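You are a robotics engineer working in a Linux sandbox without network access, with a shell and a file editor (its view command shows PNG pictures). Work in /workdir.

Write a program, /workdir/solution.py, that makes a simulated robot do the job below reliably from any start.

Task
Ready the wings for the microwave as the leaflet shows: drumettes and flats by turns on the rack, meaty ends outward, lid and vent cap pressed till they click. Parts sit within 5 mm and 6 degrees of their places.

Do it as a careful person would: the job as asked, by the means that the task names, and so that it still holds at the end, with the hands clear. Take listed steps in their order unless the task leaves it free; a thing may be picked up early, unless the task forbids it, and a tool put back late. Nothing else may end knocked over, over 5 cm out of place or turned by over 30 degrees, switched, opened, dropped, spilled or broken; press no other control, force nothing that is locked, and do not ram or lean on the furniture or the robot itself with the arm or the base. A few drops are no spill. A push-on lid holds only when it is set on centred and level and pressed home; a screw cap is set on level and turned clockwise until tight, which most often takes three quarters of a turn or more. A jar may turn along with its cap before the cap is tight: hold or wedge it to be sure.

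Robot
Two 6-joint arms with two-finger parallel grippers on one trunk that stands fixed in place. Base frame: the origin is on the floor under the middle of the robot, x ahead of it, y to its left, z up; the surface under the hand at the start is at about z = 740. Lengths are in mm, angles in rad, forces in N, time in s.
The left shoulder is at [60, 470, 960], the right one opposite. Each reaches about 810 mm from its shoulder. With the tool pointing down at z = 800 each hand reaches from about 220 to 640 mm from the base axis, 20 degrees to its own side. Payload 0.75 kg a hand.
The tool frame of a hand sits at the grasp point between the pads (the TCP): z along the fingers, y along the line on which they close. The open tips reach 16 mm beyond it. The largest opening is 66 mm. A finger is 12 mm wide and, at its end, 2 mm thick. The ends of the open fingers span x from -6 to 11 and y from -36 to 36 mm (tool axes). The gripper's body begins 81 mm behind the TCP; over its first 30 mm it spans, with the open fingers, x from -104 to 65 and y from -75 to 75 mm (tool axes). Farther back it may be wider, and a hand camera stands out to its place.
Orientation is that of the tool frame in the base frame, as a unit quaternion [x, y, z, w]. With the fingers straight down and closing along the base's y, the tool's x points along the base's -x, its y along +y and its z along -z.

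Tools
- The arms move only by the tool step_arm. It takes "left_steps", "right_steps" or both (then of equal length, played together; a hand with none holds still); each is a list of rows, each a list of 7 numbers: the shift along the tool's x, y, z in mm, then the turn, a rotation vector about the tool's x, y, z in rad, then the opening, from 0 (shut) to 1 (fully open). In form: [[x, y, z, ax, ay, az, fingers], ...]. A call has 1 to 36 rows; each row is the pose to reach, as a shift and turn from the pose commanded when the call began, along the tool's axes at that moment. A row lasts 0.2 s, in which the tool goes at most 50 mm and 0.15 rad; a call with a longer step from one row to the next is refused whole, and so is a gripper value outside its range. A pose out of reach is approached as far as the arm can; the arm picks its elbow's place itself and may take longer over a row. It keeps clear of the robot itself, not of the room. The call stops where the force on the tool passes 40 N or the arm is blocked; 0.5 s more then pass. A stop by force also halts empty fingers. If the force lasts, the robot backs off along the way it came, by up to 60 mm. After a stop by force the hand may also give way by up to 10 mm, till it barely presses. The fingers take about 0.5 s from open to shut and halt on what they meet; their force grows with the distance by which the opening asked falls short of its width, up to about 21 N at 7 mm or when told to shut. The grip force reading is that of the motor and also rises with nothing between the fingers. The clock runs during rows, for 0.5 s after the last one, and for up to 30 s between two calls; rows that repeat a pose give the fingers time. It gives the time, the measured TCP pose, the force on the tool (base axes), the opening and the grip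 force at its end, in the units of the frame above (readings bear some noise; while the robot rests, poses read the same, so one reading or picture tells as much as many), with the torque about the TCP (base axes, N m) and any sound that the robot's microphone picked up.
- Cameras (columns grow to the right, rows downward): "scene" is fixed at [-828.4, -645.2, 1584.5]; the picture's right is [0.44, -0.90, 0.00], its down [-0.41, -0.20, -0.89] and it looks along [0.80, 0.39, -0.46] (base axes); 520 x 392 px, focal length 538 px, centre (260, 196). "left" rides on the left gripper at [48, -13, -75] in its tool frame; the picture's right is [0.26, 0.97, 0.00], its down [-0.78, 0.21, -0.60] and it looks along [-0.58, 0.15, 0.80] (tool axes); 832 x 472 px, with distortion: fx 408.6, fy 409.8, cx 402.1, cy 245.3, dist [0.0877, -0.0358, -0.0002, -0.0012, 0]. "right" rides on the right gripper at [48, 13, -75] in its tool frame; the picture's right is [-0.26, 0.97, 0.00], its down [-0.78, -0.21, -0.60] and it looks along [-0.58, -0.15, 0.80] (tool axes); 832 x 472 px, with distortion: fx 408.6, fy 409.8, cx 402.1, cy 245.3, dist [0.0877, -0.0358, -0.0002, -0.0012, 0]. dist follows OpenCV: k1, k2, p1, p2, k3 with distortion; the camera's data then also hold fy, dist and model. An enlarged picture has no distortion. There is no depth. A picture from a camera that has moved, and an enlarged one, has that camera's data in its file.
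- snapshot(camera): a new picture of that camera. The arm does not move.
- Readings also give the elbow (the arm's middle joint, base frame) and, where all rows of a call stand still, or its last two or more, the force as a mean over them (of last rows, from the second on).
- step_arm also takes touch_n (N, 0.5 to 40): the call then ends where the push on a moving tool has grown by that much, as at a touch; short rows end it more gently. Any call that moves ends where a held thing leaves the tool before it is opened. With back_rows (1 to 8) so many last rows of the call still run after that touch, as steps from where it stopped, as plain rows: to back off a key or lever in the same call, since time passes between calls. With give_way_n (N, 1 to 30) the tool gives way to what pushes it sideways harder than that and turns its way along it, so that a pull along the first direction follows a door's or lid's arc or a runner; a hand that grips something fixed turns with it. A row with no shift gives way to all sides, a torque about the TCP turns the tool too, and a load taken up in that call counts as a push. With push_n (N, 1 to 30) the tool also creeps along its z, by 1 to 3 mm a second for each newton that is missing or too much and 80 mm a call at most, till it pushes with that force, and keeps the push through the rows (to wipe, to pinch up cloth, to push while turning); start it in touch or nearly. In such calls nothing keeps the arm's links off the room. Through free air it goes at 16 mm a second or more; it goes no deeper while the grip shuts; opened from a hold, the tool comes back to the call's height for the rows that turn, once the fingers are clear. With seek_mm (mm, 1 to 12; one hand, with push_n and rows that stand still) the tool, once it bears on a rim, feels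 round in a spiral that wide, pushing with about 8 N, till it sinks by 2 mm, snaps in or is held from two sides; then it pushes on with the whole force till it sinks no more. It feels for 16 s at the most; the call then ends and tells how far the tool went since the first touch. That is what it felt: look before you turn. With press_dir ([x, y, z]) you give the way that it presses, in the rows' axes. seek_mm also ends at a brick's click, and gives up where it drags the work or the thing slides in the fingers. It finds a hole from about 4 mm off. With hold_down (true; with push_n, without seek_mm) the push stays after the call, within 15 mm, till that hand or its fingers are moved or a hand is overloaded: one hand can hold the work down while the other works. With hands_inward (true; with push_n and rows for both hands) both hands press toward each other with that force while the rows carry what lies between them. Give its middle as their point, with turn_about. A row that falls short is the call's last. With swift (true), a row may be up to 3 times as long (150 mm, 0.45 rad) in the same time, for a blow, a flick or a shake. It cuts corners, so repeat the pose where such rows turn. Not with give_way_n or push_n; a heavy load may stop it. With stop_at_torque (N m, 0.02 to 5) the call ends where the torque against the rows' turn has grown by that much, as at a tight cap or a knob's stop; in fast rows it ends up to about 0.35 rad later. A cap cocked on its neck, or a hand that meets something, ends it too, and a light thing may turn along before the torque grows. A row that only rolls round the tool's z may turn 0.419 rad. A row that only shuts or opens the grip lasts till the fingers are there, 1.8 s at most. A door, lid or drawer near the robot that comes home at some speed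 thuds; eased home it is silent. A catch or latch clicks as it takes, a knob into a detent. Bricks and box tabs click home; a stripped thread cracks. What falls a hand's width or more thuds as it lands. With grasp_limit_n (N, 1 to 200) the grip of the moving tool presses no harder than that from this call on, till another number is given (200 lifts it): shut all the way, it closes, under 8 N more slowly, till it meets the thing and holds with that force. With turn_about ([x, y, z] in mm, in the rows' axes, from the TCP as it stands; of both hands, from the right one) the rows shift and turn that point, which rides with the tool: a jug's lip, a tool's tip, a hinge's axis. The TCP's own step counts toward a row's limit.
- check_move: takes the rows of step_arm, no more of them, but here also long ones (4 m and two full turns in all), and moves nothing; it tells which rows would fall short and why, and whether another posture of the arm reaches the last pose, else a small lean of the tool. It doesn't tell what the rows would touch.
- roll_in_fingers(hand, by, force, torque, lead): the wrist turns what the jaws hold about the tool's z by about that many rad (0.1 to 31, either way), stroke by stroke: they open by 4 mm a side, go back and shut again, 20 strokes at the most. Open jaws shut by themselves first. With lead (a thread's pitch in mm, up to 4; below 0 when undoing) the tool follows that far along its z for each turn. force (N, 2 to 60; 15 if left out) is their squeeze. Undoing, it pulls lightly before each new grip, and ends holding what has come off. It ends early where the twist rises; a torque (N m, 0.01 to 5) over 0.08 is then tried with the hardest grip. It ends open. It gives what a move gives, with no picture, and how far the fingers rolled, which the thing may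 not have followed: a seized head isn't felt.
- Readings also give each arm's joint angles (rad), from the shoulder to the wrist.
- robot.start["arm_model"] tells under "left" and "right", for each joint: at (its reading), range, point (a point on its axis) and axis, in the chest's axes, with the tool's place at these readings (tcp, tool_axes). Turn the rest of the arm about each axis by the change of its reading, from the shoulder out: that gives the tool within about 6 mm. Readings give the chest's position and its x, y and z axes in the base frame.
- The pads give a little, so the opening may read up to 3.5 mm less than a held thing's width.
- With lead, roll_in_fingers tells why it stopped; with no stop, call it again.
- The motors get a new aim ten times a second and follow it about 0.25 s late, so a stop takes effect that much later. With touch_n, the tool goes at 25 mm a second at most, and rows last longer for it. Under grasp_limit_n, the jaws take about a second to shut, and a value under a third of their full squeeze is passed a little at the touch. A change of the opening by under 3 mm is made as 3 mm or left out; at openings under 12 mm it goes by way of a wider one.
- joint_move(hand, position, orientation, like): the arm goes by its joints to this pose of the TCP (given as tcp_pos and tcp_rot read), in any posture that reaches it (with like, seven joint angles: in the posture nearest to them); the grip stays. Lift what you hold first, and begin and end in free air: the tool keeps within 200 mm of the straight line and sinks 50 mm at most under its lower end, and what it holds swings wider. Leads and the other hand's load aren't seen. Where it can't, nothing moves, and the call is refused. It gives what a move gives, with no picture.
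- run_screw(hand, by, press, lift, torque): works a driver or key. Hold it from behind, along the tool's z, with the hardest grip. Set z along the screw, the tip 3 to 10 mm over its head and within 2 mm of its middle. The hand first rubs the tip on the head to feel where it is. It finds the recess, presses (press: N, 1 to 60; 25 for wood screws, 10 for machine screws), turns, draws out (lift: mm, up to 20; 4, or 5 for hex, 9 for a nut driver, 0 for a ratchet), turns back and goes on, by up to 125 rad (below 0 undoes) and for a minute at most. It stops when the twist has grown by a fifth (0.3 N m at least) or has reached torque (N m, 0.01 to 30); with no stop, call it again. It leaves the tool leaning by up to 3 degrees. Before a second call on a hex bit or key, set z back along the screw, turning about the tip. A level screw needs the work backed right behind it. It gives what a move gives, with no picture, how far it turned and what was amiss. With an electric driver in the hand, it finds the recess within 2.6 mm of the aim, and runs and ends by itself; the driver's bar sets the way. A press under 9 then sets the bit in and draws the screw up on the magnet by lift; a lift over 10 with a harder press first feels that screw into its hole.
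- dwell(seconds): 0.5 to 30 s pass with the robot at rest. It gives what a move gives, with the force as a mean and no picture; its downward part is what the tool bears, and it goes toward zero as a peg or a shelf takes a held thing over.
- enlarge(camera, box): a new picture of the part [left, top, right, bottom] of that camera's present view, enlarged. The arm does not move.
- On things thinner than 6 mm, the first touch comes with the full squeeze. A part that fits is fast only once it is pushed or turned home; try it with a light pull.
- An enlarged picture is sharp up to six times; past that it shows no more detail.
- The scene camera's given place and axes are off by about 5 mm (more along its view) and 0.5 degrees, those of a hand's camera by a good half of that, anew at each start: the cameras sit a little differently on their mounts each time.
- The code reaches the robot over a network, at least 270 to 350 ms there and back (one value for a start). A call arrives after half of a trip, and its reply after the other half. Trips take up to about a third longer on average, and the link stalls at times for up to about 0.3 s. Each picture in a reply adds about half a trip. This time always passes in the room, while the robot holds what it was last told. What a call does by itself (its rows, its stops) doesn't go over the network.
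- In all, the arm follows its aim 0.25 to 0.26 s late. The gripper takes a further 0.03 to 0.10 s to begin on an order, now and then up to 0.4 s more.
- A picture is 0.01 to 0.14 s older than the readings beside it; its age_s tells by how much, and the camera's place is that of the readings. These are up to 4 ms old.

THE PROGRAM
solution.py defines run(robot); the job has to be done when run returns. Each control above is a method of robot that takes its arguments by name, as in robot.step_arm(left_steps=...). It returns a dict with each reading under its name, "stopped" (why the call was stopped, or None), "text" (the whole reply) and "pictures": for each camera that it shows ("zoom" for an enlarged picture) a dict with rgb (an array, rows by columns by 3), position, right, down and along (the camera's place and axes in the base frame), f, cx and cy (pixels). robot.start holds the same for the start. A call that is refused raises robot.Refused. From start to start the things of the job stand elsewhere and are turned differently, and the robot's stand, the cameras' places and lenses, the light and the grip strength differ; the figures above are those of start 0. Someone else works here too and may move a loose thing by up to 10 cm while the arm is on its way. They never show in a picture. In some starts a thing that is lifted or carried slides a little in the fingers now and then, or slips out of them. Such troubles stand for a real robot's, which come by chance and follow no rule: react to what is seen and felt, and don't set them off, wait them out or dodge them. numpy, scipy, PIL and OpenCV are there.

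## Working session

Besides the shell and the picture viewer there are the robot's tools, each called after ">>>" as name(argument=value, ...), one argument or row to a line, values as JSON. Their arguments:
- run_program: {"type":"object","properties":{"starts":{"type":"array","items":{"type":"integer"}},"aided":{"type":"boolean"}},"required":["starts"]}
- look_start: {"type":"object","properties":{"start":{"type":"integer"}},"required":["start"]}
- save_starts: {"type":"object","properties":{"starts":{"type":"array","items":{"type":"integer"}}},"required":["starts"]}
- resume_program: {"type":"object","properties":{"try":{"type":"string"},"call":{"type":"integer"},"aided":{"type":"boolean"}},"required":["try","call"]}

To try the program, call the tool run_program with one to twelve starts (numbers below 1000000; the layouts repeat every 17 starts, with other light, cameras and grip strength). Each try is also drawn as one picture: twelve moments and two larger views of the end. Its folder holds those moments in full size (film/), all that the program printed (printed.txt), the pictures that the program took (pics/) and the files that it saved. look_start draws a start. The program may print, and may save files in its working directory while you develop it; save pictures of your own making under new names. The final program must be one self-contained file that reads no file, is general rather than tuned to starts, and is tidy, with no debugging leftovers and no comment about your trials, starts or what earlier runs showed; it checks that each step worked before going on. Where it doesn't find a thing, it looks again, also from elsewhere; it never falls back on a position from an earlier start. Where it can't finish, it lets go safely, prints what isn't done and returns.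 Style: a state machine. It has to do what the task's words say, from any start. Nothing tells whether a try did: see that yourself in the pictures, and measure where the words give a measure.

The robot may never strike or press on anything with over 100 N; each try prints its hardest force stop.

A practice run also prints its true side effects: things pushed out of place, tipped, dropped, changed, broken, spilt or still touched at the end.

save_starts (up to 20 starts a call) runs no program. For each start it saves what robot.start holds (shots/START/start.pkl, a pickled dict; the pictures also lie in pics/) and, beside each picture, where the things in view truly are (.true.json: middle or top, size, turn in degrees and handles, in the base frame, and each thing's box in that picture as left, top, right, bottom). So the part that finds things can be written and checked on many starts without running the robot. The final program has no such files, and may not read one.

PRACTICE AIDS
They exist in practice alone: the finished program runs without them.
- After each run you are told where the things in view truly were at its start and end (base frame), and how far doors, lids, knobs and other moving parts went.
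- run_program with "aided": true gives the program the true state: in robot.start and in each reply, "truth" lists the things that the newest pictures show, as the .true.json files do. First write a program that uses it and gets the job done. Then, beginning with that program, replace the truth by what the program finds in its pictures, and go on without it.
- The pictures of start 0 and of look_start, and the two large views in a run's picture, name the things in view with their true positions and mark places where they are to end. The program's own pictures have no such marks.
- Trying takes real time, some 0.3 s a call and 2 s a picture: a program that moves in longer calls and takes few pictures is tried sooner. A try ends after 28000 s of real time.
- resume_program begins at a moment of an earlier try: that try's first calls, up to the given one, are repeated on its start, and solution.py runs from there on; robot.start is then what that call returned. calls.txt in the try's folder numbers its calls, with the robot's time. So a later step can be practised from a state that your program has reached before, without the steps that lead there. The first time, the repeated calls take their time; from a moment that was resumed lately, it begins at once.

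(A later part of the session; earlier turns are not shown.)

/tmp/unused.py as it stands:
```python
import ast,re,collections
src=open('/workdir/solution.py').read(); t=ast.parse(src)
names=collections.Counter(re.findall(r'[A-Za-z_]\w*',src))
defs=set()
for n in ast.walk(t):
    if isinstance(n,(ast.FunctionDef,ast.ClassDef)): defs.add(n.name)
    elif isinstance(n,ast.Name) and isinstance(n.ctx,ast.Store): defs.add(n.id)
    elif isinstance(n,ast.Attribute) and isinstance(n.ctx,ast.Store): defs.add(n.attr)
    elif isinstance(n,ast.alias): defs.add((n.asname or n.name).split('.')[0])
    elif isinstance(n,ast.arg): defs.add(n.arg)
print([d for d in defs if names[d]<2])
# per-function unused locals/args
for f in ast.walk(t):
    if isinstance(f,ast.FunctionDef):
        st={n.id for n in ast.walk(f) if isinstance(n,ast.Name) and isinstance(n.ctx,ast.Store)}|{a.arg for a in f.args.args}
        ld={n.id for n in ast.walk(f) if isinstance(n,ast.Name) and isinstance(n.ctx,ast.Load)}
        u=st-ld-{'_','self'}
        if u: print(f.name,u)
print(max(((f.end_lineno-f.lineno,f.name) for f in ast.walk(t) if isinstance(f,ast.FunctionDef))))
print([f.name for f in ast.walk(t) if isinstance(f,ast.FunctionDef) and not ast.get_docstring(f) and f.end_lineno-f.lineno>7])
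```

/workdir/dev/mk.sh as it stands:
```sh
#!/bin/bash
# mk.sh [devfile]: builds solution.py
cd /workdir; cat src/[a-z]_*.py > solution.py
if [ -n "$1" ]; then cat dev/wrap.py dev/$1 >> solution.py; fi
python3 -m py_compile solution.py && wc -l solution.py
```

>>> resume_program(
  try="050_start65",
  call=865,
  aided=true,
)

```text
start 65: the program ran to its end; ended at 2698 s after 328 calls; force stops 0; side effects: none; picture: runs/051_start65/film.png
truly, at the start (base frame, mm): round baking dish middle [525.0, -128.0, 755.0], turned -73.0 degrees; crisping rack middle [694.0, 222.0, 752.0], turned -71.0 degrees; barbecue drumette middle [365.0, 303.0, 762.0], turned 8.0 degrees; honey wing flat middle [462.0, 245.0, 760.0], turned 1.0 degrees; barbecue drumette middle [377.0, 111.0, 762.0], turned -178.0 degrees; honey wing flat middle [466.0, 181.0, 760.0], turned 6.0 degrees; barbecue drumette middle [368.0, 239.0, 762.0], turned -173.0 degrees; honey wing flat middle [458.0, 309.0, 760.0], turned -1.0 degrees; barbecue drumette middle [374.0, 175.0, 762.0], turned 9.0 degrees; honey wing flat middle [471.0, 117.0, 760.0], turned 180.0 degrees; splash cover middle [593.0, -450.0, 787.0], turned 175.0 degrees; sauce pot lid middle [347.0, -419.0, 751.0], turned -34.0 degrees; vent cap middle [405.0, -591.0, 748.0], turned 165.0 degrees; wing pan middle [418.0, 210.0, 747.0], turned -86.0 degrees
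truly, at the end (base frame, mm): round baking dish middle [415.0, -67.0, 755.0], turned -75.0 degrees; crisping rack middle [414.0, -64.0, 757.0], turned -105.0 degrees; barbecue drumette middle [395.0, -134.0, 767.0], turned 75.0 degrees; honey wing flat middle [475.0, -30.0, 765.0], turned -151.0 degrees; barbecue drumette middle [346.0, -45.0, 767.0], turned -15.0 degrees; honey wing flat middle [352.0, -101.0, 765.0], turned 30.0 degrees; barbecue drumette middle [433.0, 4.0, 767.0], turned -105.0 degrees; honey wing flat middle [449.0, -129.0, 765.0], turned 121.0 degrees; barbecue drumette middle [482.0, -84.0, 767.0], turned 164.0 degrees; honey wing flat middle [378.0, -3.0, 765.0], turned -60.0 degrees; sauce pot middle [413.0, -64.0, 773.0], turned 136.0 degrees; splash cover middle [593.0, -450.0, 787.0], turned 175.0 degrees; sauce pot lid middle [413.0, -64.0, 802.0], turned 77.0 degrees; vent cap middle [405.0, -591.0, 748.0], turned 165.0 degrees; wing pan middle [418.0, 210.0, 747.0], turned -86.0 degrees
]
LAY True seen [-0.59  0.91] rack-dish [0. 1.] pot-rack [-1.  0. 16.] lid-pot [ 0.  0. 29.] tilt 0 dish [415. -67.]
  aim off -2.9582424255546833 1.8705084206301625
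gripped rack-dish [0. 1.] pot-rack [-1.  1. 17.] lid-pot [ 0.  0. 28.] tilt 0 dish [415. -67.] left 16.5 q [-0.99  1.18  0.62  0.01  1.    0.02]
step [-1.73  2.59 -0.  ] moved [[0.3, 0.1, -0.8], [-0.6, 1.3, -0.3], [-1.5, 2.7, -0.3], [-2.2, 3.4, 0.5]]
crept rack-dish [-1.  3.] pot-rack [-1.  1. 17.] lid-pot [-1.  1. 29.] tilt 2 dish [415. -67.]
LAY True seen [-1.81  3.17] rack-dish [-1.  3.] pot-rack [-1.  0. 16.] lid-pot [ 0.  0. 29.] tilt 0 dish [415. -67.]
gripped rack-dish [-1.  3.] pot-rack [-1. -1. 16.] lid-pot [ 0.  0. 29.] tilt 0 dish [415. -67.] left 16.5 q [-1.    1.16  0.67  0.02  0.96  0.01]
step [ 2.58 -3.86  0.  ] moved [[1.5, -1.9, 0.2], [3.0, -4.3, 0.3], [3.1, -4.3, 0.6]]
crept rack-dish [ 0. -1.] pot-rack [ 1. -1. 16.] lid-pot [ 0.  0. 29.] tilt 1 dish [415. -67.]
LAY True seen [-0.01 -0.51] rack-dish [ 0. -1.] pot-rack [ 0.  0. 16.] lid-pot [ 0.  0. 29.] tilt 0 dish [415. -67.]
  aim off -3.2303997652257688 1.3470402209397083
gripped rack-dish [ 0. -1.] pot-rack [ 0.  0. 16.] lid-pot [ 0.  0. 29.] tilt 0 dish [415. -67.] left 16.5 q [-0.99  1.15  0.69 -0.    0.92  0.05]
step [-2.41  3.6  -0.  ] moved [[-0.1, 0.3, 0.0], [-1.5, 2.3, 0.1], [-2.2, 3.6, 0.3], [-2.1, 4.7, 0.3]]
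crept rack-dish [-2.  2.] pot-rack [ 0.  1. 16.] lid-pot [ 0.  0. 29.] tilt 1 dish [415. -67.]
LAY True seen [-1.92  2.37] rack-dish [-2.  2.] pot-rack [ 1.  1. 16.] lid-pot [ 0.  0. 29.] tilt 0 dish [415. -67.]
gripped rack-dish [-1.  2.] pot-rack [ 0.  0. 16.] lid-pot [ 0.  0. 29.] tilt 0 dish [415. -67.] left 16.5 q [-0.99  1.16  0.67  0.01  0.96  0.01]
step [ 2.25 -3.36  0.  ] moved [[0.2, -0.3, 0.0], [2.4, -3.4, 0.1], [2.5, -3.6, 0.1]]
crept rack-dish [1. 0.] pot-rack [ 0. -1. 16.] lid-pot [ 0.  0. 29.] tilt 1 dish [415. -67.]
LAY True seen [ 0.16 -0.21] rack-dish [1. 0.] pot-rack [ 0. -1. 16.] lid-pot [ 0.  0. 29.] tilt 0 dish [415. -67.]
  aim off 0.33484373935159567 3.483945991288763
gripped rack-dish [1. 0.] pot-rack [ 0. -1. 16.] lid-pot [ 0.  0. 29.] tilt 0 dish [415. -67.] left 16.5 q [-0.99  1.15  0.69  0.01  0.91  0.03]
step [-2.21  3.3  -0.  ] moved [[-0.2, 0.9, -0.2], [-1.8, 3.3, 0.1], [-2.8, 4.5, 0.2]]
crept rack-dish [-1.  3.] pot-rack [-1.  0. 16.] lid-pot [ 0.  0. 29.] tilt 0 dish [415. -67.]
LAY True rack-dish [-1.  3.] pot-rack [-1.  0. 16.] lid-pot [ 0.  0. 29.] tilt 0 dish [415. -67.]
```

```bash
cd /workdir; cut -c1-150 runs/051_start65/printed.txt | grep -v crept | sed -e 's/pot-rack.*tilt/tilt/'
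```

```text
LAY True seen [-2.65  2.36] rack-dish [-2.  2.] tilt 0 dish [415. -67.]
gripped rack-dish [-2.  2.] tilt 0 dish [415. -67.] left 16.5 q [-0.99  1.16  0.67  0.01  0.95  0.01]
step [ 2.46 -3.69  0.  ] moved [[0.5, -1.1, 0.2], [2.4, -4.2, 0.0], [2.7, -4.2, 0.3]]
LAY True seen [-0.51 -0.96] rack-dish [ 0. -1.] tilt 0 dish [415. -67.]
  aim off 2.2272158509645035 -2.6999091749932
gripped rack-dish [ 0. -1.] tilt 0 dish [415. -67.] left 16.5 q [-0.99  1.14  0.72  0.01  0.87  0.03]
step [ 2.21 -3.3   0.  ] moved [[0.3, -0.4, 0.1], [2.0, -3.0, 0.2], [1.8, -3.2, 0.4]]
LAY True seen [ 1.24 -3.47] rack-dish [ 2. -4.] tilt 0 dish [415. -67.]
gripped rack-dish [ 2. -4.] tilt 0 dish [415. -67.] left 16.5 q [-0.99  1.15  0.7   0.01  0.89  0.02]
step [-2.54  3.81 -0.  ] moved [[-0.2, 1.2, 0.0], [-1.2, 3.1, 0.4], [-1.9, 3.9, 0.1], [-2.0, 4.3, 0.0]]
LAY True seen [ 0.04 -1.04] rack-dish [ 1. -1.] tilt 0 dish [415. -67.]
  aim off -0.9531798203995733 -3.367706672200392
gripped rack-dish [ 0. -1.] tilt 1 dish [415. -67.] right 16.5 q [ 0.85  1.01  0.92 -0.03  1.22 -0.37]
step [-2.25 -2.56 -0.  ] moved [[-0.6, -0.5, -0.1], [-0.9, -1.1, -0.2], [-2.3, -2.7, -0.1], [-2.4, -3.2, 0.4]]
LAY True seen [-2.18 -3.03] rack-dish [-2. -3.] tilt 0 dish [415. -67.]
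gripped rack-dish [-2. -3.] tilt 0 dish [415. -67.] right 16.5 q [ 0.85  1.    0.94 -0.03  1.21 -0.37]
step [3.12 3.54 0.  ] moved [[0.1, -0.1, 0.2], [2.8, 2.9, 0.2], [3.3, 3.2, 0.3], [3.4, 3.2, 0.5]]
LAY True seen [-0.09 -0.46] rack-dish [ 0. -1.] tilt 0 dish [415. -67.]
  aim off 1.134613416666333 -3.3109896397785286
gripped rack-dish [ 0. -1.] tilt 0 dish [415. -67.] left 16.5 q [-0.99  1.14  0.7   0.    0.9   0.03]
step [ 2.25 -3.36  0.  ] moved [[1.0, -2.1, -0.2], [2.3, -3.9, -0.3], [2.3, -3.9, -0.2]]
LAY True seen [ 1.63 -2.85] rack-dish [ 2. -3.] tilt 0 dish [415. -67.]
gripped rack-dish [ 2. -3.] tilt 0 dish [415. -67.] left 16.5 q [-0.99  1.16  0.68  0.01  0.92  0.01]
step [-2.37  3.55 -0.  ] moved [[0.3, -0.3, -0.2], [-1.6, 2.7, -0.2], [-2.0, 3.2, -0.1], [-3.1, 4.5, 0.7]]
LAY True seen [-0.59  0.91] rack-dish [0. 1.] tilt 0 dish [415. -67.]
  aim off -2.9582424255546833 1.8705084206301625
gripped rack-dish [0. 1.] tilt 0 dish [415. -67.] left 16.5 q [-0.99  1.18  0.62  0.01  1.    0.02]
step [-1.73  2.59 -0.  ] moved [[0.3, 0.1, -0.8], [-0.6, 1.3, -0.3], [-1.5, 2.7, -0.3], [-2.2, 3.4, 0.5]]
LAY True seen [-1.81  3.17] rack-dish [-1.  3.] tilt 0 dish [415. -67.]
gripped rack-dish [-1.  3.] tilt 0 dish [415. -67.] left 16.5 q [-1.    1.16  0.67  0.02  0.96  0.01]
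step [ 2.58 -3.86  0.  ] moved [[1.5, -1.9, 0.2], [3.0, -4.3, 0.3], [3.1, -4.3, 0.6]]
LAY True seen [-0.01 -0.51] rack-dish [ 0. -1.] tilt 0 dish [415. -67.]
  aim off -3.2303997652257688 1.3470402209397083
gripped rack-dish [ 0. -1.] tilt 0 dish [415. -67.] left 16.5 q [-0.99  1.15  0.69 -0.    0.92  0.05]
step [-2.41  3.6  -0.  ] moved [[-0.1, 0.3, 0.0], [-1.5, 2.3, 0.1], [-2.2, 3.6, 0.3], [-2.1, 4.7, 0.3]]
LAY True seen [-1.92  2.37] rack-dish [-2.  2.] tilt 0 dish [415. -67.]
gripped rack-dish [-1.  2.] tilt 0 dish [415. -67.] left 16.5 q [-0.99  1.16  0.67  0.01  0.96  0.01]
step [ 2.25 -3.36  0.  ] moved [[0.2, -0.3, 0.0], [2.4, -3.4, 0.1], [2.5, -3.6, 0.1]]
LAY True seen [ 0.16 -0.21] rack-dish [1. 0.] tilt 0 dish [415. -67.]
  aim off 0.33484373935159567 3.483945991288763
gripped rack-dish [1. 0.] tilt 0 dish [415. -67.] left 16.5 q [-0.99  1.15  0.69  0.01  0.91  0.03]
step [-2.21  3.3  -0.  ] moved [[-0.2, 0.9, -0.2], [-1.8, 3.3, 0.1], [-2.8, 4.5, 0.2]]
LAY True rack-dish [-1.  3.] tilt 0 dish [415. -67.]
```

```bash
cd /workdir; dev/mk.sh z7.py
```

```text
2187 solution.py
```

>>> run_program(
  starts=[73,74,75],
  aided=true,
)

```text
start 73: the program ran to its end; ended at 4473 s after 1910 calls; force stops 0; side effects: none; picture: runs/052_start73/film.png
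truly, at the start (base frame, mm): round baking dish middle [547.0, 30.0, 755.0], turned 74.0 degrees; crisping rack middle [708.0, 340.0, 752.0], turned -90.0 degrees; barbecue drumette middle [425.0, 435.0, 762.0], turned 4.0 degrees; honey wing flat middle [518.0, 371.0, 760.0], turned -3.0 degrees; barbecue drumette middle [424.0, 243.0, 762.0], turned 178.0 degrees; honey wing flat middle [518.0, 307.0, 760.0], turned 2.0 degrees; barbecue drumette middle [424.0, 371.0, 762.0], turned -177.0 degrees; honey wing flat middle [518.0, 435.0, 760.0], turned -5.0 degrees; barbecue drumette middle [425.0, 307.0, 762.0], turned 5.0 degrees; honey wing flat middle [519.0, 243.0, 760.0], turned 176.0 degrees; sauce pot middle [383.0, -174.0, 764.0], turned -66.0 degrees; splash cover middle [615.0, -303.0, 787.0], turned 108.0 degrees; sauce pot lid middle [380.0, -359.0, 751.0], turned -117.0 degrees; vent cap middle [364.0, -446.0, 748.0], turned 69.0 degrees; wing pan middle [471.0, 339.0, 747.0], turned -90.0 degrees
truly, at the end (base frame, mm): round baking dish middle [462.0, -59.0, 755.0], turned 71.0 degrees; crisping rack middle [463.0, -60.0, 757.0], turned -93.0 degrees; barbecue drumette middle [460.0, -133.0, 767.0], turned 88.0 degrees; honey wing flat middle [410.0, -107.0, 765.0], turned 42.0 degrees; barbecue drumette middle [467.0, 13.0, 767.0], turned -92.0 degrees; honey wing flat middle [516.0, -11.0, 765.0], turned -138.0 degrees; barbecue drumette middle [536.0, -63.0, 767.0], turned -179.0 degrees; honey wing flat middle [512.0, -114.0, 765.0], turned 132.0 degrees; barbecue drumette middle [393.0, -55.0, 767.0], turned -1.0 degrees; honey wing flat middle [413.0, -7.0, 765.0], turned -46.0 degrees; sauce pot middle [464.0, -60.0, 773.0], turned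 -65.0 degrees; splash cover middle [462.0, -60.0, 809.0], turned 107.0 degrees; sauce pot lid middle [464.0, -60.0, 802.0], turned -50.0 degrees; vent cap middle [462.0, -60.0, 854.0], turned -179.0 degrees; wing pan middle [471.0, 339.0, 747.0], turned -90.0 degrees
drop drumette [423. 299. 744.   2.   0.]
drumettes on the rack: injected
drop drumette [407.  34. 737. -35.  65.]
drumettes on the rack: injected
drop drumette [459.  16. 745. 161.  77.]
drumettes on the rack: injected
drop drumette [531. -24. 739. 167.  53.]
drumettes on the rack: injected
drumettes on the rack: the fingers missed the drumette
drumettes on the rack: something is in the way of the fingers
drumettes on the rack: something is in the way of the fingers
drumettes on the rack: something is in the way of the fingers
drumettes on the rack: something is in the way of the fingers
drumettes on the rack: something is in the way of the fingers
drumettes on the rack: something is in the way of the fingers
drumettes on the rack: the drumette is no longer where it was
flats on the rack: the place for the flat is out of reach
The wings are ready for the microwave.
calls 1911 looks 375 clock 4282.7 4472.9

start 74: the program ran to its end; ended at 3120 s after 1384 calls; force stops 0; side effects: none; picture: runs/052_start74/film.png
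truly, at the start (base frame, mm): round baking dish middle [583.0, -77.0, 755.0], turned -75.0 degrees; crisping rack middle [688.0, 242.0, 752.0], turned -73.0 degrees; barbecue drumette middle [375.0, 356.0, 762.0], turned 1.0 degrees; honey wing flat middle [465.0, 288.0, 760.0], turned -6.0 degrees; barbecue drumette middle [365.0, 165.0, 762.0], turned 175.0 degrees; honey wing flat middle [462.0, 224.0, 760.0], turned -1.0 degrees; barbecue drumette middle [370.0, 292.0, 762.0], turned -180.0 degrees; honey wing flat middle [467.0, 352.0, 760.0], turned -8.0 degrees; barbecue drumette middle [369.0, 228.0, 762.0], turned 2.0 degrees; honey wing flat middle [460.0, 160.0, 760.0], turned 173.0 degrees; sauce pot middle [332.0, -544.0, 764.0], turned -23.0 degrees; splash cover middle [582.0, -423.0, 787.0], turned 177.0 degrees; sauce pot lid middle [372.0, -129.0, 751.0], turned 31.0 degrees; vent cap middle [361.0, -443.0, 748.0], turned -80.0 degrees; wing pan middle [417.0, 258.0, 747.0], turned -93.0 degrees
truly, at the end (base frame, mm): round baking dish middle [417.0, -32.0, 755.0], turned -76.0 degrees; crisping rack middle [418.0, -33.0, 757.0], turned -76.0 degrees; barbecue drumette middle [486.0, -15.0, 767.0], turned -165.0 degrees; honey wing flat middle [380.0, -94.0, 765.0], turned 58.0 degrees; barbecue drumette middle [351.0, -49.0, 767.0], turned 15.0 degrees; honey wing flat middle [457.0, 30.0, 765.0], turned -120.0 degrees; barbecue drumette middle [402.0, 36.0, 767.0], turned -74.0 degrees; honey wing flat middle [478.0, -71.0, 765.0], turned 149.0 degrees; barbecue drumette middle [435.0, -102.0, 767.0], turned 105.0 degrees; honey wing flat middle [355.0, 2.0, 765.0], turned -31.0 degrees; sauce pot middle [418.0, -32.0, 773.0], turned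 -81.0 degrees; splash cover middle [418.0, -30.0, 809.0], turned 177.0 degrees; sauce pot lid middle [418.0, -32.0, 802.0], turned 30.0 degrees; vent cap middle [418.0, -30.0, 854.0], turned -80.0 degrees; wing pan middle [417.0, 258.0, 747.0], turned -93.0 degrees
drop drumette [365. 166. 744. 174.   0.]
drumettes on the rack: injected
drop drumette [466. 547. 740. 174.   0.]
drumettes on the rack: injected
drop flat [444. 258. 744.  -7.   0.]
flats on the rack: injected
flats on the rack: the flat is no longer where it was
drop flat [348.   7. 749. -37.   0.]
flats on the rack: injected
The wings are ready for the microwave.
calls 1385 looks 286 clock 2977.5 3120.3

start 75: the program ran to its end; ended at 2425 s after 1063 calls; force stops 0; side effects: none; picture: runs/052_start75/film.png
truly, at the start (base frame, mm): round baking dish middle [406.0, -82.0, 755.0], turned 89.0 degrees; crisping rack middle [676.0, 185.0, 752.0], turned -81.0 degrees; barbecue drumette middle [298.0, 330.0, 762.0], turned 7.0 degrees; honey wing flat middle [394.0, 272.0, 760.0], turned 0.0 degrees; barbecue drumette middle [307.0, 139.0, 762.0], turned -179.0 degrees; honey wing flat middle [397.0, 208.0, 760.0], turned 5.0 degrees; barbecue drumette middle [300.0, 267.0, 762.0], turned -174.0 degrees; honey wing flat middle [391.0, 336.0, 760.0], turned -2.0 degrees; barbecue drumette middle [305.0, 202.0, 762.0], turned 8.0 degrees; honey wing flat middle [402.0, 144.0, 760.0], turned 179.0 degrees; sauce pot middle [283.0, -341.0, 764.0], turned -84.0 degrees; splash cover middle [568.0, -363.0, 787.0], turned -91.0 degrees; sauce pot lid middle [369.0, -341.0, 751.0], turned 59.0 degrees; vent cap middle [380.0, -440.0, 748.0], turned 57.0 degrees; wing pan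 middle [349.0, 237.0, 747.0], turned -87.0 degrees
truly, at the end (base frame, mm): round baking dish middle [367.0, -38.0, 755.0], turned 88.0 degrees; crisping rack middle [366.0, -39.0, 757.0], turned -81.0 degrees; barbecue drumette middle [353.0, 32.0, 767.0], turned -81.0 degrees; honey wing flat middle [323.0, -97.0, 765.0], turned 55.0 degrees; barbecue drumette middle [295.0, -50.0, 767.0], turned 10.0 degrees; honey wing flat middle [407.0, 20.0, 765.0], turned -126.0 degrees; barbecue drumette middle [436.0, -28.0, 767.0], turned -170.0 degrees; honey wing flat middle [423.0, -81.0, 765.0], turned 144.0 degrees; barbecue drumette middle [378.0, -110.0, 767.0], turned 98.0 degrees; honey wing flat middle [308.0, 3.0, 765.0], turned -36.0 degrees; sauce pot middle [366.0, -38.0, 773.0], turned 72.0 degrees; splash cover middle [368.0, -38.0, 809.0], turned -91.0 degrees; sauce pot lid middle [366.0, -38.0, 802.0], turned 60.0 degrees; vent cap middle [368.0, -38.0, 854.0], turned 58.0 degrees; wing pan middle [349.0, 237.0, 747.0], turned -87.0 degrees
drop drumette [ 301.  264.  744. -180.    0.]
drumettes on the rack: injected
drop drumette [286. -23. 740. -21.  46.]
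drumettes on the rack: injected
drop drumette [323.  30. 742. -45. 122.]
drumettes on the rack: injected
drop flat [ 407.    7.  742. -134.  104.]
flats on the rack: injected
The wings are ready for the microwave.
calls 1064 looks 216 clock 2299.8 2424.6
```

```bash
cd /workdir; python3 dev/chk.py 052; python3 dev/marg.py 52 | head -3; grep -E "CREPT|CENTRED" runs/052*/trace.txt | cut -c10-150
```

```text
052_start73 rack 1.4/z757 pot 1.0/z773 lid 0.0/z802 cover 1.0/z809 cap 0.0/z854 | bhbhbhbh 01234567 off 2.2 1.9 2.2 1.5 2.1 2.5 1.6 0.6 yaw 1 0 4 0 1 2 2 0 z 765,767
052_start74 rack 1.4/z757 pot 1.0/z773 lid 0.0/z802 cover 2.2/z809 cap 0.0/z854 | bhbhbhbh 01234567 off 0.2 1.7 1.2 3.2 1.2 2.7 2.2 1.4 yaw 1 0 1 1 2 0 1 -1 z 765,767
052_start75 rack 1.4/z757 pot 1.0/z773 lid 0.0/z802 cover 1.0/z809 cap 0.0/z854 | bhbhbhbh 01234567 off 1.2 0.5 0.2 1.7 2.1 0.6 0.9 1.4 yaw -1 0 1 0 0 0 1 1 z 765,767
052_start73 max 2.5 dishref 3.5 167:(-1,2) 237:(-3,0) 877:(-2,-2) 920:(-2,-4) 1208:(-4,-1) 1264:(-2,4) 1608:(-3,1) 1810:(-1,-2) 1832:(1,-1)
052_start74 max 3.2 dishref 3.6 221:(-1,-2) 287:(-3,-3) 472:(0,-3) 1179:(-2,-3) 1300:(0,-1)
052_start75 max 2.1 dishref 2.9 156:(-2,0) 225:(-2,-2)
start73/trace.txt:1811 L357 CREPT left [ 2.65 -3.55  0.  ] q [-0.89  1.2   0.6  -0.11  0.9   0.06]
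start73/trace.txt:1814 L357 CENTRED False 1 [-1.27 -0.95]
start73/trace.txt:1833 L359 CREPT right [1.98 2.04 0.  ] q [ 0.79  1.17  0.6   0.04  1.35 -0.05]
start73/trace.txt:1836 L359 CENTRED False 2 [ 0.69 -0.67]
start73/trace.txt:1840 L360 CENTRED True 2 [ 1.35 -0.54]
start74/trace.txt:1301 L269 CREPT right [2.94 3.58 0.  ] q [0.88 1.12 0.72 0.01 1.3  0.89]
start74/trace.txt:1304 L269 CENTRED False 1 [ 0.35 -0.29]
start74/trace.txt:1310 L270 CENTRED True 1 [ 0.17 -0.66]
start75/trace.txt:988 L200 CREPT right [1.95 2.83 0.  ] q [0.95 0.95 1.03 0.03 1.1  0.96]
start75/trace.txt:991 L200 CENTRED False 1 [-0.68  0.47]
start75/trace.txt:997 L201 CENTRED True 1 [-1.46 -0.17]
```

```bash
cd /workdir && dev/mk.sh && wc -l solution.py && awk 'length>120' solution.py | head && grep -n -i -E "truth|debug|trace|open\(|imwrite|start [0-9]|run [0-9]|TODO" solution.py | head -30; python3 -c "import ast;ast.parse(open('solution.py').read())"; ls /tmp/unused.py; cat dev/ends.py
```

```text
2070 solution.py
2070 solution.py
323:def trace(view, pose, edges, reach, hidden):
356:        local, normal, found, good = trace(view, pose, edges_from(carry(inv(pose), view.eye)), reach, hidden)
758:    """Learns how an arm's readings differ from the truth, from pictures of parts that stand level and still.
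1095:            if fit.share > 0.55 and fit.count > 15 and np.trace(fit.covariance[:2, :2]) < (1.5 * spread[2]) ** 2:
/tmp/unused.py
import sys,numpy as np
sys.path.insert(0,'/workdir/dev')
from chk import judge
# each line: start; dish x y; rack x y yaw; 8 x (kind x y z yaw); pot x y; cover x y; lid x y; cap x y
for line in sys.stdin:
    if not line.strip(): continue
    f=[p.split() for p in line.split(';')]; T=[]
    N={'D':'round baking dish','R':'crisping rack','b':'barbecue drumette','h':'honey wing flat','P':'sauce pot','C':'splash cover','L':'sauce pot lid','V':'vent cap'}
    for p in f[1:]:
        v=list(map(float,p[1:])); T.append(dict(name=N[p[0]],centre=v[:3],yaw=v[3] if len(v)>3 else 0))
    print(f[0][0],judge(T))
```

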